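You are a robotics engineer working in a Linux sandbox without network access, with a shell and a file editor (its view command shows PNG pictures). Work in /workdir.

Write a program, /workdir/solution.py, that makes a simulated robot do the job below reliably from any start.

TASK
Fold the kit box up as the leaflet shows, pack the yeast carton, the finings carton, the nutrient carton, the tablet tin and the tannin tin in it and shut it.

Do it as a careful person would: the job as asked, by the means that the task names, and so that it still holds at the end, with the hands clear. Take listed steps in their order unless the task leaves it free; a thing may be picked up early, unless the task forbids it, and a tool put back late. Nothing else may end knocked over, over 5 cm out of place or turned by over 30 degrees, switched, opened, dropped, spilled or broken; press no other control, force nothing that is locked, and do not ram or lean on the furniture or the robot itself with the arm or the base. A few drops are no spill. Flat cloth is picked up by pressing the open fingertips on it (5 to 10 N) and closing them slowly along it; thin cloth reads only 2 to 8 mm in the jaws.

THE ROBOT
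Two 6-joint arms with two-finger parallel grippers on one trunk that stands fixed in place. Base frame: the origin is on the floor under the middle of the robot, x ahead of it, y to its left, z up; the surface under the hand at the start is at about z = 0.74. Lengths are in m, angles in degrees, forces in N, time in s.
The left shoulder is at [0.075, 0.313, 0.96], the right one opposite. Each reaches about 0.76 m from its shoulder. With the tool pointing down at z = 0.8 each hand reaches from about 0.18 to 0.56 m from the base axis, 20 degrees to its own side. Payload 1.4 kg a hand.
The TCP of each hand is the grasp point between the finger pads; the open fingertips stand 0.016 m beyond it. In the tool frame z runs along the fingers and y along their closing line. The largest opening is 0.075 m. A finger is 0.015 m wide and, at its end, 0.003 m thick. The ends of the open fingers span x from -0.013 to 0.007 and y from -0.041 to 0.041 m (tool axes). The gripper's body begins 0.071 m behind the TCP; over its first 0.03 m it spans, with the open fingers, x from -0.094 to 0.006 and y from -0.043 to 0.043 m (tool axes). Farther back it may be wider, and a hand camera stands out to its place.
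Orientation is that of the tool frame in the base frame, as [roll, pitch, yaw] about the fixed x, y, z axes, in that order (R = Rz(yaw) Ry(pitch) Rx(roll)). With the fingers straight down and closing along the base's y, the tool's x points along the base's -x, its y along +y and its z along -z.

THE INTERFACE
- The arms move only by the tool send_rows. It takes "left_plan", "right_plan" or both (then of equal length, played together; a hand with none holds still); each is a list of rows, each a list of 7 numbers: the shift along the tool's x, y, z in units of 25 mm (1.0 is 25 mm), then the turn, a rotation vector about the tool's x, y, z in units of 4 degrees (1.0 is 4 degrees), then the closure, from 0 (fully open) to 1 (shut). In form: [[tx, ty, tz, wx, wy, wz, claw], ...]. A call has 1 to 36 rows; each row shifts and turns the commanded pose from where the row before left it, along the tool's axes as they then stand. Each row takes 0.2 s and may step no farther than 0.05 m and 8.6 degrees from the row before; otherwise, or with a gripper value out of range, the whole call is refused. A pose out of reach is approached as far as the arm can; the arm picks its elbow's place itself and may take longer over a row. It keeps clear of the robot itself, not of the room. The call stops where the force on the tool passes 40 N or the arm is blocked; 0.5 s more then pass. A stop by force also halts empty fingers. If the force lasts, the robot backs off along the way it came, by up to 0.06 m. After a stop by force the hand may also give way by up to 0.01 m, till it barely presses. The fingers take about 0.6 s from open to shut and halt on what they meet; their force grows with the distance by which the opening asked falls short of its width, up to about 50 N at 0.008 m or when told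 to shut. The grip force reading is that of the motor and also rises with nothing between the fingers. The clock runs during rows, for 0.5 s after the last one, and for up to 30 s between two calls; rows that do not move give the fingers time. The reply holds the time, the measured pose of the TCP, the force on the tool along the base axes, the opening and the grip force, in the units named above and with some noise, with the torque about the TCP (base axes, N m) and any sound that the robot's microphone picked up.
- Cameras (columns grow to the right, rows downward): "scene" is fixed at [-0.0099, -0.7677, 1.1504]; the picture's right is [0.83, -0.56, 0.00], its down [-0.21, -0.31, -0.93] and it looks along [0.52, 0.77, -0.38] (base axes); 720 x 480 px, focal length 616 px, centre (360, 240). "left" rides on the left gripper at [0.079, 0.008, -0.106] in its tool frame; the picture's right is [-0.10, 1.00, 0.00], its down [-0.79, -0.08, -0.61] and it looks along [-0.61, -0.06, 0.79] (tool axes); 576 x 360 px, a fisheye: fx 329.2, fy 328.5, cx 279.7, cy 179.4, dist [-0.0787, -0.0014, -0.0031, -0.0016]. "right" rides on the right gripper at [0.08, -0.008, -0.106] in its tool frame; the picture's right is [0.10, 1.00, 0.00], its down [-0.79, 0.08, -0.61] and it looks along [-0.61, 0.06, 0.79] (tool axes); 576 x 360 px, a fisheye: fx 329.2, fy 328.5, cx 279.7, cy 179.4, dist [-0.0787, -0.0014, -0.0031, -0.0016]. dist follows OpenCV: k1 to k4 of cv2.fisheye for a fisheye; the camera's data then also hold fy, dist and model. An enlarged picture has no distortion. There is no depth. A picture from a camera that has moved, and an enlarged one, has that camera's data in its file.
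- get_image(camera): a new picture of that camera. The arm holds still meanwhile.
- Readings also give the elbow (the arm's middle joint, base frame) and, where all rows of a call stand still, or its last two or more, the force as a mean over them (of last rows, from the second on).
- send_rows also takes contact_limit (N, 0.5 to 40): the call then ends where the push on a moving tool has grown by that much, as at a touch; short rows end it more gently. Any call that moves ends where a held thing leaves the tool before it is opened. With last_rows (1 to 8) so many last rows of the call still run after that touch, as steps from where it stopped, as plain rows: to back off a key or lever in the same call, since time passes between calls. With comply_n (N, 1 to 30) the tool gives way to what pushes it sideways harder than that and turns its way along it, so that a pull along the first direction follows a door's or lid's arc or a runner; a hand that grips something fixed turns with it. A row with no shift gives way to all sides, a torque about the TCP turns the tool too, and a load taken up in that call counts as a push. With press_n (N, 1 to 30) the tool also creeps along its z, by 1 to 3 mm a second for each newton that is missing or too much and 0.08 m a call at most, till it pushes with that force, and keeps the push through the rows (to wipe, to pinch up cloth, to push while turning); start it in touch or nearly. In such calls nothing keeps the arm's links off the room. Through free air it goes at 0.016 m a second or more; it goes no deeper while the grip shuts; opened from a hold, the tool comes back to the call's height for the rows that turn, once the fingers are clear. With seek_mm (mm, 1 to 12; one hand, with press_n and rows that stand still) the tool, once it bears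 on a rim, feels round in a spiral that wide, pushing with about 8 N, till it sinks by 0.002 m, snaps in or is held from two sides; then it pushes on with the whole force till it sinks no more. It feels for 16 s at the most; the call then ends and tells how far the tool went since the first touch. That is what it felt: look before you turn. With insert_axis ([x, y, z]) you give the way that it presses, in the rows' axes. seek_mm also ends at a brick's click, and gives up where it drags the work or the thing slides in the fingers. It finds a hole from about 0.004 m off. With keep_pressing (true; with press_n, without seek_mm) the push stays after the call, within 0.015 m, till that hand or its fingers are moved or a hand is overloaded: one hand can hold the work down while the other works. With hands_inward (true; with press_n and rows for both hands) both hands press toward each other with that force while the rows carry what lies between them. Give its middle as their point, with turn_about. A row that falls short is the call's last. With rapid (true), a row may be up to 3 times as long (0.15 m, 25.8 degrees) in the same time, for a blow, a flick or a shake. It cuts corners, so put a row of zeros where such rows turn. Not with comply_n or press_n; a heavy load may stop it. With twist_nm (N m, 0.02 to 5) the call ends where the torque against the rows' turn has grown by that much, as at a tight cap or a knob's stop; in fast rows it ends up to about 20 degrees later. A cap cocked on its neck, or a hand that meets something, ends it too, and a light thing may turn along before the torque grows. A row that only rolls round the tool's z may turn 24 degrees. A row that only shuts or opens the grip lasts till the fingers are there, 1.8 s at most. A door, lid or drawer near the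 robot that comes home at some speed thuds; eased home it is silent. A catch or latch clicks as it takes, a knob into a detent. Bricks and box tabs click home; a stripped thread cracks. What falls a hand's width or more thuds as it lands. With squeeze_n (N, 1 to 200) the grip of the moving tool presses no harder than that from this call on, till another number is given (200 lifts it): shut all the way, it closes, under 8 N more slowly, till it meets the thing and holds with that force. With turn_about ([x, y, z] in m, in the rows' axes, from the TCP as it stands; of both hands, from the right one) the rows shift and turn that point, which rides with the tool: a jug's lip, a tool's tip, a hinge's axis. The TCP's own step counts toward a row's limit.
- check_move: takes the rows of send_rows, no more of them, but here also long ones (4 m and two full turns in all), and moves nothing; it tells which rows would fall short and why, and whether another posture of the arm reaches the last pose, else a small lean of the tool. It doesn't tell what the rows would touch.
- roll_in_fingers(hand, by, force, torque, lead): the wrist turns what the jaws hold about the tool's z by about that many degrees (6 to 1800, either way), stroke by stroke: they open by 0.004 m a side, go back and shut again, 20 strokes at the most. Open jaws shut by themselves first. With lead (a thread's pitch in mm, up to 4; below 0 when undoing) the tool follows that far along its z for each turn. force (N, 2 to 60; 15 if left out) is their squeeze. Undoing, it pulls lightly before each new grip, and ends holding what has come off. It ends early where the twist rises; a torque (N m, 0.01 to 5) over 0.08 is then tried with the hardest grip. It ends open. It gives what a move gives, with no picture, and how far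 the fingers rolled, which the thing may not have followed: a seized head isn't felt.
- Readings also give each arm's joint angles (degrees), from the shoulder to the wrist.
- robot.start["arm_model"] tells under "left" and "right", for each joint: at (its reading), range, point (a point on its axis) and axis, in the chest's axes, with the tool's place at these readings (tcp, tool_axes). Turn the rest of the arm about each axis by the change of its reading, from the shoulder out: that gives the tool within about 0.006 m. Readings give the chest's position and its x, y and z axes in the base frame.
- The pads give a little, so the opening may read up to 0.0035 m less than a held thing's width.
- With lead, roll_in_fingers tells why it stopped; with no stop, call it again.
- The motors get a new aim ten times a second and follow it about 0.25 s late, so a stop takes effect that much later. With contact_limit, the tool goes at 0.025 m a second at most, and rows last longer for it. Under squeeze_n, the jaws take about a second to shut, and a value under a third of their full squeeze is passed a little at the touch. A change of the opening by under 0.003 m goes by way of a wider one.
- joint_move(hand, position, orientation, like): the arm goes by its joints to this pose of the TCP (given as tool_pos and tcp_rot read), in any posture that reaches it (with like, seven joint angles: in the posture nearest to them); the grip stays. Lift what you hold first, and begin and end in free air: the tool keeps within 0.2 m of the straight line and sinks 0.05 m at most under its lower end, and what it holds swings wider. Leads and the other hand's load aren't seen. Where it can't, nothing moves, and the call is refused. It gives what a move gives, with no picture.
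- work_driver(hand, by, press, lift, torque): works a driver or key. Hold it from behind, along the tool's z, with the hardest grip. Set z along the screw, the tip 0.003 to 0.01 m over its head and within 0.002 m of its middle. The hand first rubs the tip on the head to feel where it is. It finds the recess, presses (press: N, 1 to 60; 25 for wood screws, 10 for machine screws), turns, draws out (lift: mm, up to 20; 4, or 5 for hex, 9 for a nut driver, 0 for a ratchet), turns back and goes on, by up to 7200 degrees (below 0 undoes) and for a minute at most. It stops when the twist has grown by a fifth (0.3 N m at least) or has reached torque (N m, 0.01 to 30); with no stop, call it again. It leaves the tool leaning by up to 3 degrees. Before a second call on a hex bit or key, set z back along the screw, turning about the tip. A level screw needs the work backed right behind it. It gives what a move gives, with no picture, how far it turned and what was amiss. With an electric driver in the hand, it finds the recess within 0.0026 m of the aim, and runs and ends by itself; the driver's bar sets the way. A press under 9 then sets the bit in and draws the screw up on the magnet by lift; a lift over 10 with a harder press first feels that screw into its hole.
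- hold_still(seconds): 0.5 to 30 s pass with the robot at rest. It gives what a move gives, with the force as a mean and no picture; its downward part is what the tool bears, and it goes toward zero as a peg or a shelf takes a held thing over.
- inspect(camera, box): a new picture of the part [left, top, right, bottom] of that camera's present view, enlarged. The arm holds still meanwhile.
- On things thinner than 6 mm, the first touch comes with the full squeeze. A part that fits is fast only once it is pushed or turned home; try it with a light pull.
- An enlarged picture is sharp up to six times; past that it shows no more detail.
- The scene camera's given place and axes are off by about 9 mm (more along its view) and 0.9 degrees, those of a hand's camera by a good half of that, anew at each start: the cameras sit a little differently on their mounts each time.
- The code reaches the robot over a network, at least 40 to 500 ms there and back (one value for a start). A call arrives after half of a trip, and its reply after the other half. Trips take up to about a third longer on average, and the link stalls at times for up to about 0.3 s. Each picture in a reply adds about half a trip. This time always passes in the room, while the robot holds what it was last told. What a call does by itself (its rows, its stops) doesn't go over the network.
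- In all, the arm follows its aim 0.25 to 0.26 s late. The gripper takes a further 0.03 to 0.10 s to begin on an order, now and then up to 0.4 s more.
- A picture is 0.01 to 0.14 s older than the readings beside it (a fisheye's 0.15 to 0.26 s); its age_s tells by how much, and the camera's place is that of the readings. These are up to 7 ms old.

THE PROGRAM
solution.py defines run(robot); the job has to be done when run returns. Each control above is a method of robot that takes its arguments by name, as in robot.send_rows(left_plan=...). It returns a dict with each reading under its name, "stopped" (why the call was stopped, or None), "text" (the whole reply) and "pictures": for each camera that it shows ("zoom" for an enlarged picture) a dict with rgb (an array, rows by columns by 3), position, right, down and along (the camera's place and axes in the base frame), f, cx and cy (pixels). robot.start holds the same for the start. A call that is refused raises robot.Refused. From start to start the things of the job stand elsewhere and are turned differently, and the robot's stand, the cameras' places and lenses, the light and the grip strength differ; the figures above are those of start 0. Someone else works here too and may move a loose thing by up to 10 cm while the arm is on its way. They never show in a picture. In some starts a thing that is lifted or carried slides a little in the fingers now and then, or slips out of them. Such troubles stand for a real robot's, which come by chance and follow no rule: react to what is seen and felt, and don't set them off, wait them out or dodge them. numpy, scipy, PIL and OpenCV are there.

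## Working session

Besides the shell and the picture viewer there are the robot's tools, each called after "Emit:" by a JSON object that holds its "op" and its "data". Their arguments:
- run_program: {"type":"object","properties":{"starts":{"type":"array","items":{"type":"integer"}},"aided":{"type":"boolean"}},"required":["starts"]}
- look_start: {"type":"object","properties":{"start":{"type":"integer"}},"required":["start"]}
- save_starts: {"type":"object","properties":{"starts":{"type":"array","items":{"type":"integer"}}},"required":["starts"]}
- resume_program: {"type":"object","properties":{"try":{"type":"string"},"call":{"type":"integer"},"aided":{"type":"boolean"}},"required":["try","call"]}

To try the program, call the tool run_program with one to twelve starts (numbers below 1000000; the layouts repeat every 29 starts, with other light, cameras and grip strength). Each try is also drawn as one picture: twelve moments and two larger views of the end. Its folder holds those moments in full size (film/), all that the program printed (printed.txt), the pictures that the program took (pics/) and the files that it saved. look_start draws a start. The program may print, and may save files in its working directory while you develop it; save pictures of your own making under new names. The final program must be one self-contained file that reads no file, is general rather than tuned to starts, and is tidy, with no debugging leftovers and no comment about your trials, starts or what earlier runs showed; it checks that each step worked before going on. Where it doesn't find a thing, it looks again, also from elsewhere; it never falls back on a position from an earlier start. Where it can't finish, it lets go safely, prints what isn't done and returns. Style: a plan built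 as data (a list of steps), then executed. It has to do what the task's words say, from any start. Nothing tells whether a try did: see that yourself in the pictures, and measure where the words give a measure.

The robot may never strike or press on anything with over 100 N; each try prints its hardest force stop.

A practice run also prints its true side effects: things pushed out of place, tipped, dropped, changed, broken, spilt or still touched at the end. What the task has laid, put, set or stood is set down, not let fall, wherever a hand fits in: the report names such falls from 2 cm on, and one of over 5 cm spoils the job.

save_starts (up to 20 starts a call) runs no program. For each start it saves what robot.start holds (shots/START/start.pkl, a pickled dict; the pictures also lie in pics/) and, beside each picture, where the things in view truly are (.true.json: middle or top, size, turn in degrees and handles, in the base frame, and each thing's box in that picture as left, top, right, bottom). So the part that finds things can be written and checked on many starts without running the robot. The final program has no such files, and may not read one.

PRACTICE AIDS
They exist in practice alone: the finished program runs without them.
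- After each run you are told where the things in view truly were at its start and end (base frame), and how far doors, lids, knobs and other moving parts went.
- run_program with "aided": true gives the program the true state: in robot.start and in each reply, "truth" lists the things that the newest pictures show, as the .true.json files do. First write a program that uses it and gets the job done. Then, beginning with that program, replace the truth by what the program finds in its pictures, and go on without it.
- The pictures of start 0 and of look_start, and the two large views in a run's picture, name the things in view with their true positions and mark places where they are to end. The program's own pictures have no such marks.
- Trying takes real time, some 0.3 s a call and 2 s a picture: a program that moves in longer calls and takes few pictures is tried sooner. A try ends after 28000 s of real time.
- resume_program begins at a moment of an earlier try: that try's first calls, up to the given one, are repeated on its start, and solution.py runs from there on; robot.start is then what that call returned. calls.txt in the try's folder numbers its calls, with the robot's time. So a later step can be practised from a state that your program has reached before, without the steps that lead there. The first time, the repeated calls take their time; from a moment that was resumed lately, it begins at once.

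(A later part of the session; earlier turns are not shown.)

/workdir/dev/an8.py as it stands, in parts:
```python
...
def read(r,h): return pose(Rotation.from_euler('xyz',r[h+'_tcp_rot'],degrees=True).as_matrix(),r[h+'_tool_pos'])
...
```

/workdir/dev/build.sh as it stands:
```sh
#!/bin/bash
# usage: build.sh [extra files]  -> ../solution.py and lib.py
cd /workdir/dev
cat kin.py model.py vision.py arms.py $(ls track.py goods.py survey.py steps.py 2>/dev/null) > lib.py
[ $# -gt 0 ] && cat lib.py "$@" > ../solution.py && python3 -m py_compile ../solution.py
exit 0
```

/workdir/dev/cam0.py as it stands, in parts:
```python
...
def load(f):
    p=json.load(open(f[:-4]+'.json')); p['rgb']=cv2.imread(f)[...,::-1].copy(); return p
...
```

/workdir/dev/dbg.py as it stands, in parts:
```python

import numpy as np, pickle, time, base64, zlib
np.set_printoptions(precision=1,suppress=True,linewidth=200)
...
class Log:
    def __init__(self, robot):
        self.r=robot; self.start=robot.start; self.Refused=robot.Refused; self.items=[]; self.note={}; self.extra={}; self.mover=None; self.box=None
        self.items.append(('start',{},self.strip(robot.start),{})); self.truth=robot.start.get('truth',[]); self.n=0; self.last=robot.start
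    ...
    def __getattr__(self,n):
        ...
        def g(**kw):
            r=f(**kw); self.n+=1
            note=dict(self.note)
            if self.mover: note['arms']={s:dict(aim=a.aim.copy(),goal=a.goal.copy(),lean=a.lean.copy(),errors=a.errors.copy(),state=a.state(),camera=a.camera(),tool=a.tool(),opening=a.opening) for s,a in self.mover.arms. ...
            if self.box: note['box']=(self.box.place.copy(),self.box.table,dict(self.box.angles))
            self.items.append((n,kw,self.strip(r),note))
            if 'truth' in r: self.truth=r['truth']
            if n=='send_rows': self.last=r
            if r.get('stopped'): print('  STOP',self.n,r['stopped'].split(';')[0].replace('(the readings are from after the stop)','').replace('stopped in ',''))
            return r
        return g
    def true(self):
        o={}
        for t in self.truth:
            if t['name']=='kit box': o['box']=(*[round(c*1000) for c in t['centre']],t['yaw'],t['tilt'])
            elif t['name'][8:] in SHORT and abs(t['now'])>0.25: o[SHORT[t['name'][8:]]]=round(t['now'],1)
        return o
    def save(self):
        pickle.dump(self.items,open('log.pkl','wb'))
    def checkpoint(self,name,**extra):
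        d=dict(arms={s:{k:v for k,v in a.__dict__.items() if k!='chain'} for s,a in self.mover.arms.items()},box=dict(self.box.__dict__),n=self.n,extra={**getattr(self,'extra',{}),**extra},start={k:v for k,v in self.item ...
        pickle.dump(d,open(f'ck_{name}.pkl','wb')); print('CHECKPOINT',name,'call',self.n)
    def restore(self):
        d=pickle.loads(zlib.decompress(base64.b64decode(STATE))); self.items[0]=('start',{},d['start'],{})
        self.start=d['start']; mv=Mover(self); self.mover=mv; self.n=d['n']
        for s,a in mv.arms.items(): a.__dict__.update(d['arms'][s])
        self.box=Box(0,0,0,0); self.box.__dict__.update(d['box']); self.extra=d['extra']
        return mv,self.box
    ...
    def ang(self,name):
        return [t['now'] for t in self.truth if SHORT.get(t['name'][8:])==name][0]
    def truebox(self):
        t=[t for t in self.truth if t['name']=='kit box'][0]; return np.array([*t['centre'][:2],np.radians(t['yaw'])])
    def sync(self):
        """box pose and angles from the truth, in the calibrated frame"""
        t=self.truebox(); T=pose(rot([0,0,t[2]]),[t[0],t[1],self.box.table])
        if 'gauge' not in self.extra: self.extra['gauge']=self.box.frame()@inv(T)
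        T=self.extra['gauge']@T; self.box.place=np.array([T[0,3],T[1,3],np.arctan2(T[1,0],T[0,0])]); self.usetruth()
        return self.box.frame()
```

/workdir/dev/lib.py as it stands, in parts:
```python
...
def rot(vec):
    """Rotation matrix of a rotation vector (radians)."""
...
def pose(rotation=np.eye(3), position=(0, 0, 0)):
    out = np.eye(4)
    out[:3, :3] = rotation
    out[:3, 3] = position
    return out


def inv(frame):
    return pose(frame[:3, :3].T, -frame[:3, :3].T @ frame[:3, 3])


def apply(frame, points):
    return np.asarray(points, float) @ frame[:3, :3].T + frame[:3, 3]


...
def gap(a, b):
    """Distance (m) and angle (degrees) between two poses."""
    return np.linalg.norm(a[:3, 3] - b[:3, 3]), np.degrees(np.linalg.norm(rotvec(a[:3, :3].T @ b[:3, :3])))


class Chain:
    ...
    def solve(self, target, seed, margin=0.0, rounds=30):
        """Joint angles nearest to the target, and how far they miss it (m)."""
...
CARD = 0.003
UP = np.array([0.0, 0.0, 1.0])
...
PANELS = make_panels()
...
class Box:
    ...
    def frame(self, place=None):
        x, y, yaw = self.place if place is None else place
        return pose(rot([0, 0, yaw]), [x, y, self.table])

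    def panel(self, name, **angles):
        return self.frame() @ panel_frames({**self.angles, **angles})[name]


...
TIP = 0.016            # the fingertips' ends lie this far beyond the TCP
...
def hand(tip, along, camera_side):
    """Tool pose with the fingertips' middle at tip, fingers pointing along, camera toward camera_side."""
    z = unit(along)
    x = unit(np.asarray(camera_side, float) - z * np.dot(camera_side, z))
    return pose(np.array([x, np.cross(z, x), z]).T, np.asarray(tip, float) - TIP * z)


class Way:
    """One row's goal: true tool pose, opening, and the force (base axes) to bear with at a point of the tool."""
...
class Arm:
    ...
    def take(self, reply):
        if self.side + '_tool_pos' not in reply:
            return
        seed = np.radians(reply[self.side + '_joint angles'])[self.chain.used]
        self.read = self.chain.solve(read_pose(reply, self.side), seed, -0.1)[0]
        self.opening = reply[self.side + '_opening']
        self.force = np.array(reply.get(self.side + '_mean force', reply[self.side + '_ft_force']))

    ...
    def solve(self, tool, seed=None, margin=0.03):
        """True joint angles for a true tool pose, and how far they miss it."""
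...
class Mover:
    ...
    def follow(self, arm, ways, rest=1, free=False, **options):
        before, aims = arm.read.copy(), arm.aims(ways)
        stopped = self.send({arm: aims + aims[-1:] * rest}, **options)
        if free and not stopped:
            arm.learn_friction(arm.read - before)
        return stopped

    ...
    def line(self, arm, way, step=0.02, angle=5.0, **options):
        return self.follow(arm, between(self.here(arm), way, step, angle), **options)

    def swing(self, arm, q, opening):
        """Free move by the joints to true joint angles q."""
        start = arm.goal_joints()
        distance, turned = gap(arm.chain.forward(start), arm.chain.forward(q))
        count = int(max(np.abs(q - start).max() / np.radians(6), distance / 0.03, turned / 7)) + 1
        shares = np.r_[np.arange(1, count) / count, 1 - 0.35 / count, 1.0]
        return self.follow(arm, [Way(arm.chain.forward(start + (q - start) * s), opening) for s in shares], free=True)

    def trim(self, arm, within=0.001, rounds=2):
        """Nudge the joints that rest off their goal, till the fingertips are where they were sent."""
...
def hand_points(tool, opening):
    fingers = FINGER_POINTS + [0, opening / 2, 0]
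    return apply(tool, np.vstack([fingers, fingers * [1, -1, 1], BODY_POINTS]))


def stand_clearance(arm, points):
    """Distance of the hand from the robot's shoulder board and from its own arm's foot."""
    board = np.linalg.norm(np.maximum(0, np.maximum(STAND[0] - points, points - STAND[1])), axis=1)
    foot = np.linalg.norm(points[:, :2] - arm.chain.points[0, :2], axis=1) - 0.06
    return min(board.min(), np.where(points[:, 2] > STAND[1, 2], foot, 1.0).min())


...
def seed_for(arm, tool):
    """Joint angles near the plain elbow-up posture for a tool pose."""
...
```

View /workdir/start0/pics/000_scene.png

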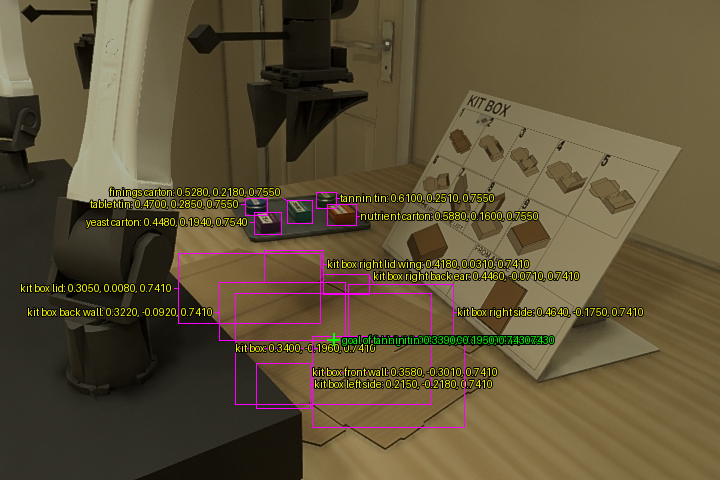

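```bash
cd /workdir/dev
cat > steps.py <<'E'


# ---------------------------------------------------------------- folding with one hand
class Crease:
    """A crease in cross-section: the inner fingertip pins the parent panel, the outer one works the flap.

    pin is that fingertip's distance from the crease, tilt the hand's lean toward the parent.
    """

    def __init__(self, box, name, along, camera_side):
        self.frame, self.pin, self.level = box.frame(), 0.01, 0.0
        self.out = np.array([*PANELS[name][2], 0.0])
        across = np.abs(self.out[[1, 0, 2]])
        self.point = np.array([*PANELS[name][1], 0.0]) * np.abs(self.out) + along * across
        self.camera_side = camera_side * across

    def way(self, tilt, span, press=0.0, share=1.0, lift=0.0, pull=0.0, ask=None):
        """The hand with its jaws span apart; share of the press lies on the inner fingertip."""
        t = np.radians(tilt)
        closing, pointing = np.cos(t) * self.out + np.sin(t) * UP, np.sin(t) * self.out - np.cos(t) * UP
        tool = hand(self.point - self.pin * self.out + (CARD + self.level + lift) * UP + (span / 2 + 0.003) * closing,
                    pointing, self.camera_side)
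        bearing = -np.sign(tool[:3, 1] @ closing) * (span / 2 + 0.002) * (2 * share - 1)
        return Way(self.frame @ tool, span if ask is None else ask,
                   self.frame[:3, :3] @ (-press * UP - pull * self.out), [0, bearing, TIP])

    def measure(self, arm):
        """Pin, height and tilt that the hand has now."""
        tool = inv(self.frame) @ arm.tool()
        closing = tool[:3, 1] * np.sign(tool[:3, 1] @ self.out)
        corner = apply(tool, [0, 0, TIP]) - (arm.opening / 2 + 0.003) * closing
        return (self.point - corner) @ self.out, corner[2] - CARD, np.degrees(np.arcsin(closing[2]))


def ease(arm, ways):
    """How far (radians) the joints keep from their ends along the ways; below 0 where they cannot be followed."""
    q, least = seed_for(arm, ways[0].tool), 1.0
    for way in ways:
        q, miss = arm.solve(way.tool, q)
        free = np.minimum(q - arm.errors[:6] - arm.chain.low, arm.chain.high + arm.errors[:6] - q).min()
        room = stand_clearance(arm, hand_points(way.tool, way.opening)) - 0.02
        least = min(least, free - 0.03 - 20 * miss, 10 * room)
    return least


FLAPS = {'side+': (0.0485, (0.0,)), 'side-': (0.0485, (0.0,)), 'wing+': (0.04, (0.222,)), 'wing-': (0.04, (0.222,)),
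         'flap': (0.04, (0.0,)), 'inner': (0.0478, (0.0,))}


class Job:
    def __init__(self, robot, mover, box):
        self.robot, self.mover, self.box = robot, mover, box
        self.left, self.right = mover.arms['left'], mover.arms['right']

    def tip_height(self, arm):
        return hand_points(arm.tool(), arm.opening)[:, 2].min() - self.box.table

    def travel(self, arm, way, clear=0.075):
        """Up, over and down to a way in free air."""
        mover, here = self.mover, self.mover.here(arm)

        def raised(w):
            low = hand_points(w.tool, w.opening)[:, 2].min() - self.box.table
            return Way(pose(position=max(0.0, clear - low) * UP) @ w.tool, w.opening)
        if gap(here.tool, raised(here).tool)[0] > 0.002:
            mover.line(arm, raised(here), free=True)
        q, _ = arm.solve(raised(way).tool, seed_for(arm, way.tool))
        mover.swing(arm, q, way.opening)
        if gap(way.tool, raised(way).tool)[0] > 0.002:
            mover.line(arm, way, 0.012, free=True)

    def park(self, arm):
        """Draw the arm up and aside."""
        here = self.mover.here(arm)
        self.mover.line(arm, Way(pose(position=max(0.0, 0.12 - self.tip_height(arm)) * UP) @ here.tool, here.opening), free=True)
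        sign = 1 if arm.side == 'left' else -1
        tool = hand([0.27, sign * 0.46, self.box.table + 0.2], -UP, [-1, 0, 0])
        self.mover.swing(arm, arm.solve(tool, seed_for(arm, tool))[0], arm.asked)

    def choose_crease(self, arm, name):
        """The easiest way to take this crease, and the greatest lean that the arm can give it."""
        for lean in (49, 45, 40, 35, 30):
            options = [Crease(self.box, name, along, side) for along in FLAPS[name][1] for side in (1, -1)]
            eases = [ease(arm, [c.way(t, 0.05, lift=h) for t, h in ((0, 0.06), (0, 0), (lean / 2, 0), (lean, 0))])
                     for c in options]
            if max(eases) > 0.03:
                break
        return options[int(np.argmax(eases))], lean

    def squeeze(self, arm, way, force):
        """Close the jaws; card that yields ends the call early, so go on till they rest."""
        for _ in range(3):
            if not self.mover.follow(arm, [way], rest=6, squeeze_n=force):
                return

    def stroke(self, arm, name, crease, lean):
        """Grip a flap between its edge and its crease, and lean the hand toward the parent panel."""
        mover, length, rest = self.mover, FLAPS[name][0], self.box.angles[name]
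        reach = length * np.cos(np.radians(rest))
        crease.frame, crease.level, crease.pin = self.box.frame(), 0.0, 0.010
        wide = reach + crease.pin + 0.006 + min(rest, 30) / 6000
        flat, press = rest < 12, 21 if rest < 12 else 14
        mover.line(arm, crease.way(-2.8, wide, lift=0.007), 0.006, free=True)
        mover.trim(arm)
        mover.follow(arm, [crease.way(-2.8, wide, lift=0.003), crease.way(-2.8, wide, lift=0.001)]
                     + [crease.way(-2.8, wide, force, 0.45) for force in (3, 3, 7, 14)])
        crease.pin, crease.level, tilt = crease.measure(arm)
        mover.follow(arm, [crease.way(tilt, wide, press, 0.45)])
        crease.pin, ask = 0.003, length - 0.007 if flat else 0.0
        self.squeeze(arm, crease.way(tilt, reach, press, 0.55 if flat else 0.8, pull=4 * flat, ask=ask), 20)
        crease.pin, span = crease.measure(arm)[0], arm.opening
        if span > 0.012:
            leans = np.r_[0, np.linspace(2, lean + 3, 10)]
            mover.follow(arm, [crease.way(tilt + t, span, press - t * (press - 10) / 50, min(1, 0.8 + t), pull=4 * flat, ask=ask)
                               for t in leans])
            if not flat:
                self.squeeze(arm, crease.way(tilt + lean + 3, arm.opening, 10, ask=0.0), 30)
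            if arm.opening < 0.012:
                crease.pin = 0.008
                mover.follow(arm, [crease.way(lean, 0.003, 6, ask=0.0)], rest=3)
        else:
            ways = []
            for t in np.linspace(0, lean, 11):
                crease.pin = (0.0045 + 0.0015 * np.sin(np.radians(t))) / np.cos(np.radians(t))
                ways.append(crease.way(t, 0.003, 6, ask=0.0))
            mover.follow(arm, ways, rest=3)
        if arm.opening < 0.012:
            mover.follow(arm, [crease.way(t, 0.003, 4, ask=0.0) for t in np.linspace(lean, -5, 9)]
                         + [crease.way(-5, 0.003, 2, ask=0.03)] * 3)
            mover.line(arm, crease.way(-5, 0.003, lift=0.06, ask=0.03), 0.015, free=True)
        else:
            wide = length + 0.012
            mover.follow(arm, [crease.way(t, wide, 8) for t in (lean, lean, *np.linspace(lean, 0, 8))])
            mover.line(arm, crease.way(0, wide, lift=0.06), 0.015, free=True)

    def fold_flap(self, arm, name):
        crease, lean = self.choose_crease(arm, name)
        self.travel(arm, crease.way(0, FLAPS[name][0] + 0.016, lift=0.06))
        for _ in range(7):
            self.locate(arm)
            if self.box.angles[name] > 66:
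                return True
            self.stroke(arm, name, crease, lean)
        return False
E
python3 - <<'E'
s=open('dbg.py').read()
s=s.replace("import numpy as np, pickle, time, base64, zlib","import numpy as np, pickle, time, base64, zlib, sys")
s=s.replace("""            if r.get('stopped'): print(""","""            self.trace(n,kw,r)
            if r.get('stopped') and 'left the tool' not in r['stopped']: print(""")
s=s.replace("""    def true(self):""","""    def trace(self,n,kw,r):
        f=sys._getframe(2); names=[]
        while f and len(names)<2:
            if f.f_code.co_name not in ('send','follow','line','g','<lambda>','<listcomp>','swing'): names.append(f.f_code.co_name)
            f=f.f_back
        t=f"{self.n} {names[0][:9]}"
        if n not in ('send_rows',): t+=' '+n
        if self.mover and self.box and self.truth and 'gauge' in self.extra:
            b=self.truebox(); T=self.extra['gauge']@pose(rot([0,0,b[2]]),[b[0],b[1],self.box.table])
            for s,a in self.mover.arms.items():
                if s+'_plan' in kw:
                    a.take(r); tl=inv(T)@a.tool(); p=apply(tl,[0,0,TIP])*1000; g=apply(inv(T)@self.mover.here(a).tool,[0,0,TIP])*1000; F=a.force@T[:3,:3]
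                    t+=f" {s[0].upper()}({p[0]:.0f},{p[1]:.0f},{p[2]:.0f}) m({p[0]-g[0]:.0f},{p[1]-g[1]:.0f},{p[2]-g[2]:.0f}) z({np.degrees(np.arcsin(tl[0,2])):.0f},{np.degrees(np.arcsin(tl[1,2])):.0f}) F({F[0]:.0f},{F[1]:.0f},{F[2]:.0f}) o{a.opening*1000:.1f} g{r[s+'_finger_force']:.0f}"
        if self.truth:
            now=self.true(); old=getattr(self,'shown',{})
            for k in list(now)+[k for k in old if k not in now]:
                v=now.get(k,0); o=old.get(k,0)
                if (k=='box' and (o==0 or np.abs(np.array(v)-o).max()>1.1)) or (k!='box' and abs(v-o)>1.4):
                    t+=' '+k.replace('front ear','fe').replace('back ear','be')+'='+(f'{v:.0f}' if k!='box' else ','.join(f'{c:.0f}' for c in v)); old[k]=v
            self.shown=old
        for l in r.get('text','').split('\\n'):
            if any(w in l for w in ('sound','hear','click','thud')): t+=' ['+l[:60]+']'
        if r.get('stopped'): t+=' STOP '+r['stopped'][11:50]
        open('trace.txt','a').write(t+'\\n')
    def say(self,*a):
        t=' '.join(str(x) for x in a); open('trace.txt','a').write('# '+t+'\\n'); print(t)
    def true(self):""")
s+='''
class Aided(Job):
    def locate(self, arm=None):
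        if arm is not None: self.robot.get_image(camera=arm.side)
        self.robot.sync()
'''
open('dbg.py','w').write(s)
E
cat > exp20.py <<'E'
def run(robot):
    robot=Log(robot); mv,box=robot.restore(); job=Aided(robot,mv,box)
    for name in ('side-','side+'):
        robot.say(name, job.fold_flap(job.right,name), robot.true())
    robot.checkpoint('sides')
    for name in ('wing-','wing+','flap'):
        robot.say(name, job.fold_flap(job.right,name), robot.true())
    robot.save()
E
./build.sh dbg.py state.py exp20.py; ls ../runs | tail -3
```

```text
027_start8
028_start12
029_start12
```

Emit:
{"op": "resume_program", "data": {"try": "027_start12", "call": 60, "aided": true}}

```text
start 12: the program crashed; ended at 127 s after 1 calls; force stops 0; side effects: none; picture: runs/030_start12/film.png
truly, at the start (base frame, m): kit box middle [0.392, -0.08, 0.741], turned 173.0 degrees; yeast carton middle [0.502, 0.306, 0.754], turned -12.0 degrees; kit box inside top [0.392, -0.082, 0.743], turned 173.0 degrees; finings carton middle [0.528, 0.227, 0.755], turned -12.0 degrees; nutrient carton middle [0.472, 0.165, 0.755], turned -12.0 degrees; tablet tin middle [0.594, 0.287, 0.755], turned -12.0 degrees; tannin tin middle [0.564, 0.146, 0.755], turned -12.0 degrees; kit box right side middle [0.267, -0.064, 0.741], turned to 0.0 degrees (shut 90.0, open 0.0); kit box right front ear middle [0.281, 0.042, 0.741], turned to -0.0 degrees (shut 90.0, open 0.0); kit box right back ear middle [0.254, -0.169, 0.741], turned to 0.0 degrees (shut 90.0, open 0.0); kit box front wall middle [0.406, 0.025, 0.741], turned to -0.0 degrees (shut 90.0, open 0.0); kit box wall top middle [0.409, 0.053, 0.741], turned to -0.0 degrees (shut 90.0, open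 0.0); kit box inner wall middle [0.413, 0.08, 0.741], turned to -0.0 degrees (shut 90.0, open 0.0); kit box back wall middle [0.379, -0.186, 0.741], turned to -0.0 degrees (shut 90.0, open 0.0); kit box right lid wing middle [0.251, -0.274, 0.741], turned to 0.0 degrees (shut 90.0, open 0.0); kit box left side middle [0.518, -0.096, 0.741], turned to 0.0 degrees (shut 90.0, open 0.0)
truly, at the end (base frame, m): kit box middle [0.392, -0.08, 0.741], turned 173.0 degrees; yeast carton middle [0.502, 0.306, 0.754], turned -12.0 degrees; kit box inside top [0.392, -0.082, 0.743], turned 173.0 degrees; finings carton middle [0.528, 0.227, 0.755], turned -12.0 degrees; nutrient carton middle [0.472, 0.165, 0.755], turned -12.0 degrees; tablet tin middle [0.594, 0.287, 0.755], turned -12.0 degrees; tannin tin middle [0.564, 0.146, 0.755], turned -12.0 degrees; kit box left side middle [0.518, -0.096, 0.741], turned to 0.0 degrees (shut 90.0, open 0.0); kit box left front ear middle [0.531, 0.011, 0.741], turned to -0.0 degrees (shut 90.0, open 0.0); kit box left back ear middle [0.504, -0.201, 0.741], turned to 0.0 degrees (shut 90.0, open 0.0); kit box front wall middle [0.406, 0.025, 0.741], turned to -0.0 degrees (shut 90.0, open 0.0); kit box back wall middle [0.379, -0.186, 0.741], turned to -0.0 degrees (shut 90.0, open 0.0); kit box wall top middle [0.409, 0.053, 0.741], turned to -0.0 degrees (shut 90.0, open 0.0); kit box inner wall middle [0.413, 0.08, 0.741], turned to -0.0 degrees (shut 90.0, open 0.0); kit box leaflet middle [0.73, -0.168, 0.873], turned -100.0 degrees; kit box left lid wing middle [0.481, -0.303, 0.741], turned to 0.0 degrees (shut 90.0, open 0.0)
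truly, parts that move: kit box right side turns from 90 (shut) to 0 (open) degrees: 0 at the start, 0 to 0 on the way, 0 at the end; kit box right front ear turns from 90 (shut) to 0 (open) degrees: -0 at the start, -0 to -0 on the way, -0 at the end; kit box right back ear turns from 90 (shut) to 0 (open) degrees: 0 at the start, 0 to 0 on the way, 0 at the end; kit box front wall turns from 90 (shut) to 0 (open) degrees: -0 at the start, -0 to -0 on the way, -0 at the end; kit box wall top turns from 90 (shut) to 0 (open) degrees: -0 at the start, -0 to -0 on the way, -0 at the end; kit box inner wall turns from 90 (shut) to 0 (open) degrees: -0 at the start, -0 to -0 on the way, -0 at the end; kit box back wall turns from 90 (shut) to 0 (open) degrees: -0 at the start, -0 to -0 on the way, -0 at the end; kit box right lid wing turns from 90 (shut) to 0 (open) degrees: 0 at the start, 0 to 0 on the way, 0 at the end
Traceback (most recent call last):
  File "solution.py", line 1010, in run
    robot.say(name, job.fold_flap(job.right,name), robot.true())
                    ~~~~~~~~~~~~~^^^^^^^^^^^^^^^^
  File "solution.py", line 759, in fold_flap
    self.travel(arm, crease.way(0, FLAPS[name][0] + 0.016, lift=0.06))
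    ~~~~~~~~~~~^^^^^^^^^^^^^^^^^^^^^^^^^^^^^^^^^^^^^^^^^^^^^^^^^^^^^^^
  File "solution.py", line 689, in travel
    mover.swing(arm, q, way.opening)
    ~~~~~~~~~~~^^^^^^^^^^^^^^^^^^^^^
  File "solution.py", line 607, in swing
    return self.follow(arm, [Way(arm.chain.forward(start + (q - start) * s), opening) for s in shares], free=True)
           ~~~~~~~~~~~^^^^^^^^^^^^^^^^^^^^^^^^^^^^^^^^^^^^^^^^^^^^^^^^^^^^^^^^^^^^^^^^^^^^^^^^^^^^^^^^^^^^^^^^^^^^
  File "solution.py", line 590, in follow
    stopped = self.send({arm: aims + aims[-1:] * rest}, **options)
  File "solution.py", line 566, in send
    reply = self.robot.send_rows(**plans, **options)
  File "solution.py", line 935, in g
    self.trace(n,kw,r)
    ~~~~~~~~~~^^^^^^^^
  File "solution.py", line 954, in trace
    for k in list(now)+[k for k in old if k not in now]:
                                   ^^^
TypeError: 'function' object is not iterable
```

```bash
cd /workdir/dev; sed -i 's/self.mover=None; self.box=None$/self.mover=None; self.box=None; self.shown={}/; s/old=getattr(self,.shown.,{})/old=self.shown/' dbg.py
cat > mock.py <<'E'
"""dry run of ../solution.py against a kinematic mock: mock.py runs/xxx call"""
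import sys,pickle,os,runpy,copy,numpy as np
from scipy.spatial.transform import Rotation as R
items=pickle.load(open(f'/workdir/{sys.argv[1]}/log.pkl','rb'))
idx=int(sys.argv[2]) if len(sys.argv)>2 else len(items)-1
st={}
for it in items[:idx+1]: st.update({k:v for k,v in it[2].items() if k!='pictures'})
pics=copy.deepcopy(items[0][2]['pictures'])
for c,p in pics.items(): p['rgb']=np.full((480,720,3) if c=='scene' else (360,576,3),100,np.uint8)
class Mock:
    class Refused(Exception): pass
    start={**st,'pictures':pics}; n=0
    def send_rows(s,left_plan=None,right_plan=None,**kw):
        for side,plan in (('left',left_plan),('right',right_plan)):
            if not plan: continue
            assert len(plan)<=36
            p=np.array(st[side+'_tool_pos'],float); r=R.from_euler('xyz',st[side+'_tcp_rot'],degrees=True)
            for row in plan:
                assert np.linalg.norm(row[:3])<=2 and np.linalg.norm(row[3:6])*4<=8.6,row
                p=p+r.apply(np.array(row[:3])*.025); r=r*R.from_rotvec(np.array(row[3:6])*4,degrees=True)
            st[side+'_tool_pos']=list(p); st[side+'_tcp_rot']=list(r.as_euler('xyz',degrees=True)); st[side+'_opening']=.075*(1-plan[-1][6])
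        s.n+=1
        return {**st,'stopped':None,'text':'','pictures':{}}
    def get_image(s,camera): return {**st,'stopped':None,'text':'','pictures':{camera:pics[camera]}}
    def inspect(s,camera,box): return {**st,'stopped':None,'text':'','pictures':{'zoom':pics[camera]}}
    def hold_still(s,**k): return {**st,'stopped':None,'text':'','pictures':{}}
    joint_move=hold_still
os.makedirs('/tmp/mock',exist_ok=True); os.chdir('/tmp/mock'); os.system('rm -f trace.txt')
m=Mock(); runpy.run_path('/workdir/solution.py')['run'](m); print('mock calls',m.n)
E
./build.sh dbg.py state.py exp20.py; time python3 mock.py runs/027_start12 60 | tail; head -12 /tmp/mock/trace.txt
```

```text
side- False {'box': (392, -80, 741, 173.0, 0)}
side+ False {'box': (392, -80, 741, 173.0, 0)}
CHECKPOINT sides call 205
wing- False {'box': (392, -80, 741, 173.0, 0)}
wing+ False {'box': (392, -80, 741, 173.0, 0)}
flap False {'box': (392, -80, 741, 173.0, 0)}
mock calls 323
61 travel R(-125,1,64) m(1,1,-11) z(1,1) F(1,-0,0) o64.5 g0 box=392,-80,741,173,0
62 travel R(-130,-2,56) m(-4,-2,-6) z(-1,-0) F(1,-0,0) o64.5 g0
63 locate get_image
64 stroke R(-135,8,1) m(-9,7,-7) z(2,-0) F(1,-0,0) o64.5 g0
65 trim R(-129,6,8) m(-0,2,1) z(3,0) F(1,-0,0) o64.5 g0
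66 trim R(-130,3,7) m(-2,-1,0) z(2,-0) F(1,-0,0) o64.5 g0
67 stroke R(-105,7,-56) m(22,7,-58) z(8,1) F(1,-0,0) o64.5 g0
68 stroke R(-81,11,-133) m(24,11,-77) z(13,-0) F(1,-0,0) o64.5 g0
69 squeeze R(-67,32,-131) m(48,25,-77) z(18,2) F(1,-0,0) o41.5 g0
70 stroke R(-18,35,-88) m(44,35,-54) z(-33,4) F(1,-0,0) o41.5 g0
71 stroke R(-75,11,-80) m(3,11,-29) z(2,0) F(1,-0,0) o60.5 g0
72 stroke R(-84,4,10) m(-6,4,1) z(-0,-0) F(1,-0,0) o60.5 g0
real	0m5.672s
user	0m5.753s
sys	0m0.080s
```

Emit:
{"op": "resume_program", "data": {"try": "027_start12", "call": 60, "aided": true}}

```text
start 12: the program ran to its end; ended at 559 s after 209 calls; force stops 1, the hardest at 40 N; side effects: none; picture: runs/031_start12/film.png
truly, at the start (base frame, m): kit box middle [0.392, -0.08, 0.741], turned 173.0 degrees; yeast carton middle [0.502, 0.306, 0.754], turned -12.0 degrees; kit box inside top [0.392, -0.082, 0.743], turned 173.0 degrees; finings carton middle [0.528, 0.227, 0.755], turned -12.0 degrees; nutrient carton middle [0.472, 0.165, 0.755], turned -12.0 degrees; tablet tin middle [0.594, 0.287, 0.755], turned -12.0 degrees; tannin tin middle [0.564, 0.146, 0.755], turned -12.0 degrees; kit box right side middle [0.267, -0.064, 0.741], turned to 0.0 degrees (shut 90.0, open 0.0); kit box right front ear middle [0.281, 0.042, 0.741], turned to -0.0 degrees (shut 90.0, open 0.0); kit box right back ear middle [0.254, -0.169, 0.741], turned to 0.0 degrees (shut 90.0, open 0.0); kit box front wall middle [0.406, 0.025, 0.741], turned to -0.0 degrees (shut 90.0, open 0.0); kit box wall top middle [0.409, 0.053, 0.741], turned to -0.0 degrees (shut 90.0, open 0.0); kit box inner wall middle [0.413, 0.08, 0.741], turned to -0.0 degrees (shut 90.0, open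 0.0); kit box back wall middle [0.379, -0.186, 0.741], turned to -0.0 degrees (shut 90.0, open 0.0); kit box right lid wing middle [0.251, -0.274, 0.741], turned to 0.0 degrees (shut 90.0, open 0.0); kit box left side middle [0.518, -0.096, 0.741], turned to 0.0 degrees (shut 90.0, open 0.0)
truly, at the end (base frame, m): kit box middle [0.402, -0.093, 0.742], turned 178.0 degrees; yeast carton middle [0.502, 0.306, 0.754], turned -12.0 degrees; kit box inside top [0.402, -0.095, 0.743], turned 178.0 degrees; finings carton middle [0.528, 0.227, 0.755], turned -12.0 degrees; nutrient carton middle [0.472, 0.165, 0.755], turned -12.0 degrees; tablet tin middle [0.594, 0.287, 0.755], turned -12.0 degrees; tannin tin middle [0.564, 0.146, 0.755], turned -12.0 degrees; kit box lid flap middle [0.39, -0.38, 0.761], turned to 78.3 degrees (shut 90.0, open 0.0); kit box lid middle [0.393, -0.3, 0.741], turned to 0.1 degrees (shut 90.0, open 0.0); kit box left lid wing middle [0.493, -0.307, 0.76], turned to 78.9 degrees (shut 90.0, open 0.0); kit box right lid wing middle [0.292, -0.299, 0.76], turned to 77.7 degrees (shut 90.0, open 0.0); kit box back wall middle [0.397, -0.199, 0.742], turned to -0.2 degrees (shut 90.0, open 0.0); kit box right back ear middle [0.288, -0.194, 0.765], turned to -1.1 degrees (shut 90.0, open 0.0); kit box left back ear middle [0.523, -0.204, 0.742], turned to 0.2 degrees (shut 90.0, open 0.0); kit box right side middle [0.293, -0.088, 0.765], turned to 73.2 degrees (shut 90.0, open 0.0); kit box left side middle [0.528, -0.098, 0.742], turned to 0.3 degrees (shut 90.0, open 0.0)
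truly, parts that move: kit box right side turns from 90 (shut) to 0 (open) degrees: 0 at the start, 0 to 128.3 on the way, 73.2 at the end; kit box right front ear turns from 90 (shut) to 0 (open) degrees: -0 at the start, -1.4 to 0.2 on the way, -1.2 at the end; kit box right back ear turns from 90 (shut) to 0 (open) degrees: 0 at the start, -1.4 to 0.3 on the way, -1.1 at the end; kit box front wall turns from 90 (shut) to 0 (open) degrees: -0 at the start, -0 to 1 on the way, 0.5 at the end; kit box wall top turns from 90 (shut) to 0 (open) degrees: -0 at the start, -0.3 to -0 on the way, -0.3 at the end; kit box inner wall turns from 90 (shut) to 0 (open) degrees: -0 at the start, -0.2 to -0 on the way, -0.2 at the end; kit box back wall turns from 90 (shut) to 0 (open) degrees: -0 at the start, -0.2 to 0.7 on the way, -0.2 at the end; kit box right lid wing turns from 90 (shut) to 0 (open) degrees: 0 at the start, 0 to 139.5 on the way, 77.7 at the end
side- False {'box': (362, -74, 741, 176.0, 0), 'back ear-': 0.3, 'front ear-': 0.3}
  STOP 157 row 2 (right hand): the force on the tool passed its limit at 40 N 
side+ True {'box': (377, -80, 741, 176.0, 0), 'side+': 74.1, 'front ear+': -1.4, 'back ear+': -1.4, 'front': 0.5, 'top': -0.3, 'side-': 0.4}
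CHECKPOINT sides call 171
wing- True {'box': (394, -85, 741, 176.0, 0), 'wing-': 79.2, 'back ear-': 0.3, 'flap': 0.7, 'side-': 0.4, 'back ear+': -1.2}
wing+ True {'box': (407, -91, 741, 176.0, 0), 'wing+': 77.9, 'back ear+': -1.2, 'flap': 0.7, 'wing-': 78.9, 'side+': 73.2, 'side-': 0.4, 'front ear+': -1.2}
flap True {'box': (402, -93, 742, 178.0, 0), 'flap': 78.3, 'wing-': 78.9, 'wing+': 77.7, 'back ear+': -1.1, 'side+': 73.2, 'side-': 0.3}
```

```bash
cd /workdir; grep -v -e trim -e travel -e locate runs/031_start12/trace.txt | cut -c1-130 | sed -n '1,30p;50,135p'
```

```text
64 stroke R(-131,-2,10) m(-4,-2,2) z(2,-1) F(3,1,1) o64.9 g0
67 stroke R(-122,3,-4) m(5,3,-5) z(4,0) F(3,-0,16) o64.8 g0
68 stroke R(-120,4,-7) m(1,4,-3) z(4,0) F(2,1,27) o64.7 g0
69 squeeze R(-119,1,-6) m(3,0,-3) z(5,0) F(-3,-0,23) o53.0 g18 box=395,-80,741,173,0
70 stroke R(-111,3,16) m(8,3,-5) z(-48,2) F(1,0,15) o41.8 g0 box=385,-81,741,174,0
71 stroke R(-133,4,-1) m(-1,2,1) z(0,0) F(3,2,9) o60.7 g0
72 stroke R(-133,3,58) m(-1,1,-1) z(1,0) F(0,0,-1) o60.7 g0
74 stroke R(-120,5,2) m(7,5,-6) z(5,1) F(3,3,0) o65.0 g0
77 stroke R(-124,2,-3) m(3,1,-4) z(4,0) F(0,-2,17) o64.8 g0
78 stroke R(-124,2,-5) m(-0,2,-2) z(4,0) F(1,0,25) o64.8 g0
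79 squeeze R(-119,-1,-5) m(4,-1,-3) z(4,0) F(-3,1,23) o56.0 g17 box=389,-80,741,174,0
80 stroke R(-110,3,16) m(11,3,-6) z(-47,1) F(1,-0,12) o40.5 g0 box=377,-81,741,175,0
81 stroke R(-132,-1,0) m(-1,-0,1) z(-0,0) F(3,2,9) o60.4 g0 box=379,-80,741,174,0
82 stroke R(-131,-0,52) m(0,0,-7) z(0,0) F(0,-0,-1) o60.4 g0
84 stroke R(-121,2,8) m(5,2,-0) z(3,1) F(2,2,0) o64.5 g0
87 stroke R(-123,1,-4) m(3,1,-5) z(4,0) F(4,1,17) o64.4 g0
88 stroke R(-122,2,-6) m(1,2,-2) z(4,0) F(2,0,26) o64.4 g0
89 squeeze R(-120,-2,-5) m(1,-2,-2) z(4,0) F(-2,1,23) o53.2 g17 box=383,-80,741,174,0
90 stroke R(-112,5,15) m(9,3,-5) z(-47,3) F(4,-1,17) o40.7 g0 box=372,-82,741,176,0
91 stroke R(-135,1,0) m(-9,-3,2) z(-2,-0) F(2,3,9) o60.7 g0 box=381,-79,741,175,0
92 stroke R(-130,2,60) m(-4,-2,2) z(-1,-1) F(1,-0,-2) o60.9 g0
94 stroke R(-123,2,6) m(3,2,-3) z(3,1) F(4,2,1) o64.3 g0
97 stroke R(-121,4,-3) m(6,4,-4) z(4,0) F(-0,-1,19) o64.3 g0
98 stroke R(-119,5,-6) m(2,5,-3) z(4,1) F(0,-1,26) o64.3 g0
99 squeeze R(-121,2,-6) m(3,2,-4) z(5,1) F(-2,0,24) o50.1 g16 box=383,-79,741,175,0
100 stroke R(-117,4,15) m(10,5,-5) z(-46,2) F(2,-0,16) o41.1 g0 box=367,-81,741,176,0
101 stroke R(-134,1,-0) m(-3,2,0) z(-1,0) F(3,1,11) o59.8 g0 box=378,-77,741,174,0
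102 stroke R(-131,2,56) m(1,2,-4) z(1,0) F(1,0,-2) o59.8 g0
104 stroke R(-121,4,2) m(7,4,-6) z(4,1) F(4,2,0) o64.0 g0
107 stroke R(-122,1,-3) m(5,1,-4) z(4,0) F(3,-0,18) o63.7 g0
# side- False {'box': (362, -74, 741, 176.0, 0), 'back ear-': 0.3, 'front ear-': 0.3}
137 stroke R(126,-0,9) m(-0,-0,1) z(-2,0) F(-1,-0,1) o64.6 g0
140 stroke R(129,1,4) m(3,1,3) z(-3,0) F(-1,0,19) o64.4 g0
141 stroke R(127,3,3) m(-2,3,-1) z(-3,0) F(2,0,20) o64.4 g0
142 reseat joint_move
143 squeeze R(124,2,3) m(1,2,-2) z(-2,0) F(5,1,23) o49.5 g17 box=359,-73,741,176,0
144 stroke R(116,2,21) m(-7,-1,-5) z(47,1) F(5,2,9) o43.4 g10 box=368,-74,741,175,0 side+=50
145 stroke R(134,4,4) m(-4,-0,-1) z(-0,-0) F(-2,-1,6) o60.4 g0 side+=19
146 stroke R(136,5,63) m(-1,1,-3) z(-1,0) F(-0,-0,-2) o60.6 g0
148 stroke R(129,-3,6) m(2,-3,-2) z(-2,-0) F(0,0,0) o68.8 g3
151 stroke R(130,-1,4) m(3,-1,2) z(-3,0) F(0,0,19) o64.7 g0
152 stroke R(128,0,3) m(-2,-0,-1) z(-3,0) F(-1,-0,18) o64.7 g0
153 reseat joint_move
154 squeeze R(126,-4,3) m(4,-1,-1) z(-2,0) F(2,0,12) o44.4 g17 box=365,-73,741,176,0
155 stroke R(114,-4,23) m(-4,-2,-1) z(48,0) F(2,1,11) o37.2 g13 side+=74
156 squeeze R(108,-5,31) m(-7,-3,9) z(48,-0) F(-2,-0,16) o21.2 g24 side+=89
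157 stroke R(118,-4,27) m(-27,-4,23) z(49,-1) F(-0,-1,-0) o46.8 g0 box=376,-74,741,175,0 side+=44 STOP row 2 (right hand): the for
158 stroke R(141,-2,58) m(-2,1,-7) z(-1,-0) F(-2,-2,0) o60.6 g0 box=373,-76,741,175,0
160 stroke R(124,-1,5) m(1,-1,-4) z(-3,0) F(1,-1,7) o56.3 g1
163 stroke R(123,-0,3) m(0,-0,1) z(-3,-0) F(1,-1,23) o56.4 g0
164 stroke R(123,-0,3) m(-0,-0,-0) z(-2,-0) F(1,1,15) o56.5 g0
165 squeeze R(112,0,2) m(-5,-1,-1) z(-3,0) F(3,1,18) o30.2 g2 box=371,-75,741,175,0 side+=54
166 stroke R(100,-1,6) m(-22,-4,-12) z(42,1) F(5,1,10) o3.6 g21 box=387,-72,741,176,0 side+=126
167 squeeze R(100,-1,4) m(-18,-6,-4) z(44,1) F(7,2,14) o3.5 g27 box=391,-71,741,176,0 side+=128
168 stroke R(101,-0,6) m(-14,-5,-2) z(44,1) F(5,-0,10) o3.5 g28
169 stroke R(110,-1,4) m(8,5,-0) z(-4,1) F(1,-1,5) o30.4 g0 box=377,-80,741,176,0 side+=74
170 stroke R(103,-7,58) m(1,-2,-6) z(-6,-1) F(0,1,-2) o30.2 g0
# side+ True {'box': (377, -80, 741, 176.0, 0), 'side+': 74.1, 'front ear+': -1.4, 'back ear+': -1.4, 'front': 0.5, 'top': -0.3, '
176 stroke R(-125,220,13) m(-8,-2,5) z(1,-0) F(2,1,1) o56.4 g0
178 stroke R(-119,220,-2) m(-1,-2,-3) z(3,-0) F(-1,-0,14) o56.4 g0
179 stroke R(-119,220,-3) m(-1,-2,-1) z(4,-0) F(5,-0,22) o56.0 g0
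180 squeeze R(-111,220,-5) m(5,-1,-3) z(4,-0) F(-6,-1,19) o45.3 g17
181 stroke R(-105,222,12) m(4,-1,-8) z(-48,-1) F(4,-1,18) o32.3 g0 box=371,-79,742,176,0 wing-=9 side+=74
182 stroke R(-125,222,2) m(-16,-2,3) z(-3,-0) F(2,-1,7) o51.3 g0 box=379,-80,742,177,0 side+=0
183 stroke R(-112,224,56) m(-3,-0,-4) z(0,-0) F(1,-0,-1) o51.6 g0
185 stroke R(-123,222,11) m(-4,-0,2) z(2,-0) F(3,0,1) o56.5 g0
188 stroke R(-115,222,-2) m(3,-0,-3) z(4,-0) F(0,0,17) o56.2 g0
189 stroke R(-115,221,-3) m(0,-1,-1) z(5,-0) F(4,1,20) o56.6 g0
190 squeeze R(-115,220,-3) m(-0,-1,-2) z(5,-0) F(-3,1,19) o40.4 g17 box=381,-81,742,177,0
191 stroke R(-109,223,14) m(6,2,-4) z(-48,1) F(7,-2,24) o36.5 g17 box=373,-81,742,177,0 wing-=62
192 stroke R(-126,221,2) m(-9,-1,2) z(-2,0) F(2,0,8) o51.7 g0 box=380,-82,742,178,0 wing-=20
193 stroke R(-116,222,58) m(1,-1,-2) z(-0,0) F(-0,-1,-2) o51.7 g0 wing-=23
195 stroke R(-123,220,12) m(-5,-2,3) z(2,-0) F(4,-0,1) o56.6 g0
198 stroke R(-114,222,-2) m(4,-0,-3) z(3,-0) F(4,-1,16) o56.7 g0
199 stroke R(-114,222,-2) m(-0,-0,-0) z(3,-0) F(3,-0,17) o56.7 g0
200 squeeze R(-116,221,-1) m(-2,-2,0) z(4,-0) F(2,0,14) o34.9 g8 wing-=29
201 stroke R(-103,223,14) m(-3,-1,-1) z(-49,1) F(5,-0,18) o30.5 g17 box=383,-84,742,180,0 wing-=86
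202 squeeze R(-87,223,5) m(-0,0,-8) z(-48,2) F(0,1,10) o2.2 g31 box=391,-86,742,-179,0 wing-=140 side+=74
203 stroke R(-86,223,5) m(-12,1,2) z(-51,2) F(-3,1,7) o2.4 g31 box=386,-87,742,-179,0 wing-=142
204 stroke R(-88,219,1) m(-12,-1,2) z(3,-0) F(1,-0,2) o30.6 g0 box=398,-84,742,178,0 wing-=79 side+=0
205 stroke R(-88,217,58) m(-1,-0,-2) z(5,0) F(0,-1,-1) o30.6 g0 box=394,-85,741,176,0
# wing- True {'box': (394, -85, 741, 176.0, 0), 'wing-': 79.2, 'back ear-': 0.3, 'flap': 0.7, 'side-': 0.4, 'back ear+': -1.2}
211 stroke R(110,223,4) m(-8,1,-4) z(-3,-0) F(-1,-0,2) o56.2 g0
214 stroke R(124,222,-0) m(6,-0,-2) z(-2,-0) F(6,4,31) o56.0 g0
215 stroke R(127,221,-1) m(2,-1,-1) z(-1,-0) F(6,4,36) o56.0 g0
216 reseat joint_move
217 squeeze R(116,223,2) m(-2,1,2) z(-2,-0) F(6,-0,20) o43.7 g16
218 stroke R(104,223,17) m(-14,1,-3) z(47,-1) F(5,0,9) o34.1 g0 box=401,-84,742,177,0 wing+=8
219 stroke R(124,222,3) m(1,2,3) z(-0,1) F(-1,0,8) o52.4 g0 box=397,-87,742,176,0
220 stroke R(123,221,66) m(0,1,5) z(-0,0) F(-0,-0,-1) o52.4 g0
222 stroke R(128,221,10) m(9,-1,1) z(-2,0) F(-0,-1,1) o56.4 g0
225 stroke R(119,224,2) m(0,2,1) z(-3,0) F(-2,-1,18) o56.4 g0
226 stroke R(121,223,2) m(2,1,-0) z(-2,0) F(-3,-1,18) o56.4 g0
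227 squeeze R(114,223,2) m(-2,1,-1) z(-3,0) F(5,-0,20) o46.9 g16
228 stroke R(107,226,18) m(-13,2,-5) z(45,-1) F(5,1,10) o35.0 g13 box=412,-86,742,176,0 wing+=56
229 stroke R(124,223,4) m(-0,2,0) z(-0,0) F(-1,0,7) o51.9 g0 box=407,-90,742,175,0 wing+=24
230 stroke R(127,222,65) m(3,-0,1) z(0,-0) F(-0,-0,-2) o51.8 g0
232 stroke R(118,223,8) m(-1,1,-0) z(-3,-0) F(0,0,1) o56.1 g0
235 stroke R(118,224,2) m(0,2,1) z(-3,0) F(-1,2,23) o55.6 g0
236 stroke R(119,223,2) m(0,1,-0) z(-3,0) F(-2,-1,17) o55.6 g0
237 squeeze R(114,225,2) m(4,1,-0) z(-2,0) F(2,2,18) o37.7 g14
238 stroke R(102,225,20) m(-5,1,0) z(48,1) F(2,1,10) o25.8 g10 wing+=85
239 squeeze R(86,225,9) m(-8,1,-7) z(47,2) F(1,1,9) o2.3 g32 box=401,-91,742,173,0 wing+=137
240 stroke R(89,224,10) m(2,1,3) z(50,1) F(4,1,6) o2.3 g32 box=406,-90,742,174,0 wing+=140
241 stroke R(104,223,3) m(18,-1,0) z(-1,0) F(3,2,10) o30.3 g0 box=403,-90,742,174,0 wing+=78
242 stroke R(99,220,61) m(1,0,-2) z(-5,0) F(-1,-2,-2) o30.4 g0 box=407,-91,741,176,0
# wing+ True {'box': (407, -91, 741, 176.0, 0), 'wing+': 77.9, 'back ear+': -1.2, 'flap': 0.7, 'wing-': 78.9, 'side+': 73.2, 'side
248 stroke R(0,305,10) m(0,0,1) z(-0,-2) F(0,-1,1) o56.3 g0
251 stroke R(-2,307,0) m(-2,2,-1) z(-0,-3) F(-2,-1,17) o56.0 g0
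252 stroke R(-2,307,-0) m(-2,0,-1) z(-0,-3) F(0,-2,23) o56.0 g0
253 squeeze R(-1,300,-1) m(-2,1,-2) z(-1,-3) F(-1,5,21) o44.8 g17 box=407,-95,742,176,0
254 stroke R(-1,296,17) m(-5,-7,-4) z(0,47) F(1,3,11) o35.5 g12 box=406,-83,742,177,0 flap=51
255 stroke R(0,312,2) m(-4,-4,0) z(-1,-1) F(2,-2,8) o51.6 g0 flap=18
256 stroke R(4,312,58) m(1,-4,-4) z(0,-1) F(1,-1,-2) o51.3 g0
258 stroke R(3,304,7) m(2,-1,-2) z(1,-3) F(1,1,1) o57.4 g0
261 stroke R(-0,305,0) m(-0,0,-1) z(-0,-3) F(-1,-1,17) o57.3 g0
```

```bash
cd /workdir/dev
grep -n -A6 'def tipzoom' exp16.py; cat mont.py
cat > exp21.py <<'E'
def probe(job, name, pin, F, share, N, N2, pics, top=13):
    arm, mv, robot = job.right, job.mover, job.robot; L=FLAPS[name][0]
    robot.sync(); c, lean = job.choose_crease(arm, name); c.pin = pin; wide = L + pin + .006
    job.travel(arm, c.way(-2.8, wide, lift=.015)); mv.line(arm, c.way(-2.8, wide, lift=.007), .004, free=True); mv.trim(arm)
    mv.follow(arm, [c.way(-2.8, wide, lift=.003), c.way(-2.8, wide, lift=.001)] + [c.way(-2.8, wide, f, .45) for f in (3, 3, 6, 10)])
    c.pin, c.level, t0 = c.measure(arm); c.level += (arm.force[2]) / 6000
    out = []
    def st(tag):
        if pics: robot.inspect(camera='right', box=[160, 90, 400, 230])
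        keep = c.frame; c.frame = robot.sync(); m = c.measure(arm); c.frame = keep
        out.append(f"{tag}:a{robot.ang(name):.1f} o{arm.opening*1000:.1f} g{robot.last['right_finger_force']:.0f} p{m[0]*1000:.0f}/{m[1]*1000:.0f} t{m[2]:.1f} F{arm.force[2]:.0f}")
    mv.follow(arm, [c.way(t0, wide, F, share)], rest=2); st('down')
    c.pin = .003; ask = L - .007
    job.squeeze(arm, c.way(t0, L, F, share + .1, pull=2, ask=ask), N); st('sq')
    c.pin, span = c.measure(arm)[0], arm.opening
    if N2: ask = L - .012
    for t in (0, 4, 8, 12, 16):
        mv.follow(arm, [c.way(t0 + t, span, F, 1 if t else .8, pull=2, ask=ask)], rest=1 if t else 4, squeeze_n=N2 or N); st(t)
        if robot.ang(name) > 9.5 or robot.last['right_finger_force'] < 3: break
    mv.follow(arm, [c.way(t0 + 4, span, F, 1, ask=ask), c.way(t0, wide, 6), c.way(t0, wide, 3), c.way(t0, wide, lift=.02)])
    robot.say(name, pin, F, share, N, N2, ' | '.join(out))

def run(robot):
    robot=Log(robot); mv,box=robot.restore(); job=Aided(robot,mv,box)
    probe(job,'side-',.010,21,.45,20,0,True)
    probe(job,'side-',.010,21,.2,20,0,True)
    probe(job,'side-',.004,21,.3,20,32,False)
    probe(job,'side-',.010,21,.3,20,32,False)
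    probe(job,'side-',.004,15,.3,20,0,False)
    probe(job,'side-',.004,21,.3,32,0,False)
    probe(job,'side-',.018,24,.3,16,0,False)
    robot.save()
E
./build.sh dbg.py state.py exp21.py; python3 mock.py runs/027_start12 60 | tail -1
```

```text
11:def tipzoom(robot, arm, local, half=42):
12-    p = robot.start['pictures'][arm.side]
13-    u, v = project(p, apply(inv(arm.mount()), local))
14-    return robot.inspect(camera=arm.side, box=[int(u - half), int(v - half), int(u + half), int(v + half)])
15-
16-def run(robot):
17-    robot=Log(robot); mv,box=robot.restore(); job=Job(robot,mv,box); arm=job.right
import sys,cv2,numpy as np
def mont(files,cols,out,w=None,gamma=1.0,label=True):
    ims=[]
    for f in files:
        im=cv2.imread(f) if isinstance(f,str) else f
        if w: im=cv2.resize(im,(w,int(im.shape[0]*w/im.shape[1])),interpolation=cv2.INTER_AREA if w<im.shape[1] else cv2.INTER_CUBIC)
        if gamma!=1: im=(255*(im/255.)**gamma).astype(np.uint8)
        if label and isinstance(f,str): cv2.putText(im,f.split('/')[-1][:-4],(4,14),0,0.45,(0,255,255),1)
        ims.append(im)
    H=max(i.shape[0] for i in ims); W=max(i.shape[1] for i in ims); rows=(len(ims)+cols-1)//cols
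    o=np.zeros((H*rows,W*cols,3),np.uint8)
    for k,im in enumerate(ims): o[(k//cols)*H:(k//cols)*H+im.shape[0],(k%cols)*W:(k%cols)*W+im.shape[1]]=im
    cv2.imwrite(out,o)
if __name__=='__main__':
    mont(sys.argv[3:],int(sys.argv[1]),'/workdir/pics/m.png',int(sys.argv[2]) or None,0.8)Traceback (most recent call last):
  File "/workdir/dev/mock.py", line 29, in <module>
    m=Mock(); runpy.run_path('/workdir/solution.py')['run'](m); print('mock calls',m.n)
              ~~~~~~~~~~~~~~~~~~~~~~~~~~~~~~~~~~~~~~~~~~~~~^^^
  File "/workdir/solution.py", line 1031, in run
    probe(job,'side-',.010,21,.45,20,0,True)
    ~~~~~^^^^^^^^^^^^^^^^^^^^^^^^^^^^^^^^^^^
  File "/workdir/solution.py", line 1018, in probe
    mv.follow(arm, [c.way(t0, wide, F, share)], rest=2); st('down')
                                                         ~~^^^^^^^^
  File "/workdir/solution.py", line 1017, in st
    out.append(f"{tag}:a{robot.ang(name):.1f} o{arm.opening*1000:.1f} g{robot.last['right_finger_force']:.0f} p{m[0]*1000:.0f}/{m[1]*1000:.0f} t{m[2]:.1f} F{arm.force[2]:.0f}")
                         ~~~~~~~~~^^^^^^
  File "/workdir/solution.py", line 992, in ang
    return [t['now'] for t in self.truth if SHORT.get(t['name'][8:])==name][0]
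           ~~~~~~~~~~~~~~~~~~~~~~~~~~~~~~~~~~~~~~~~~~~~~~~~~~~~~~~~~~~~~~~~^^^
IndexError: list index out of range
```

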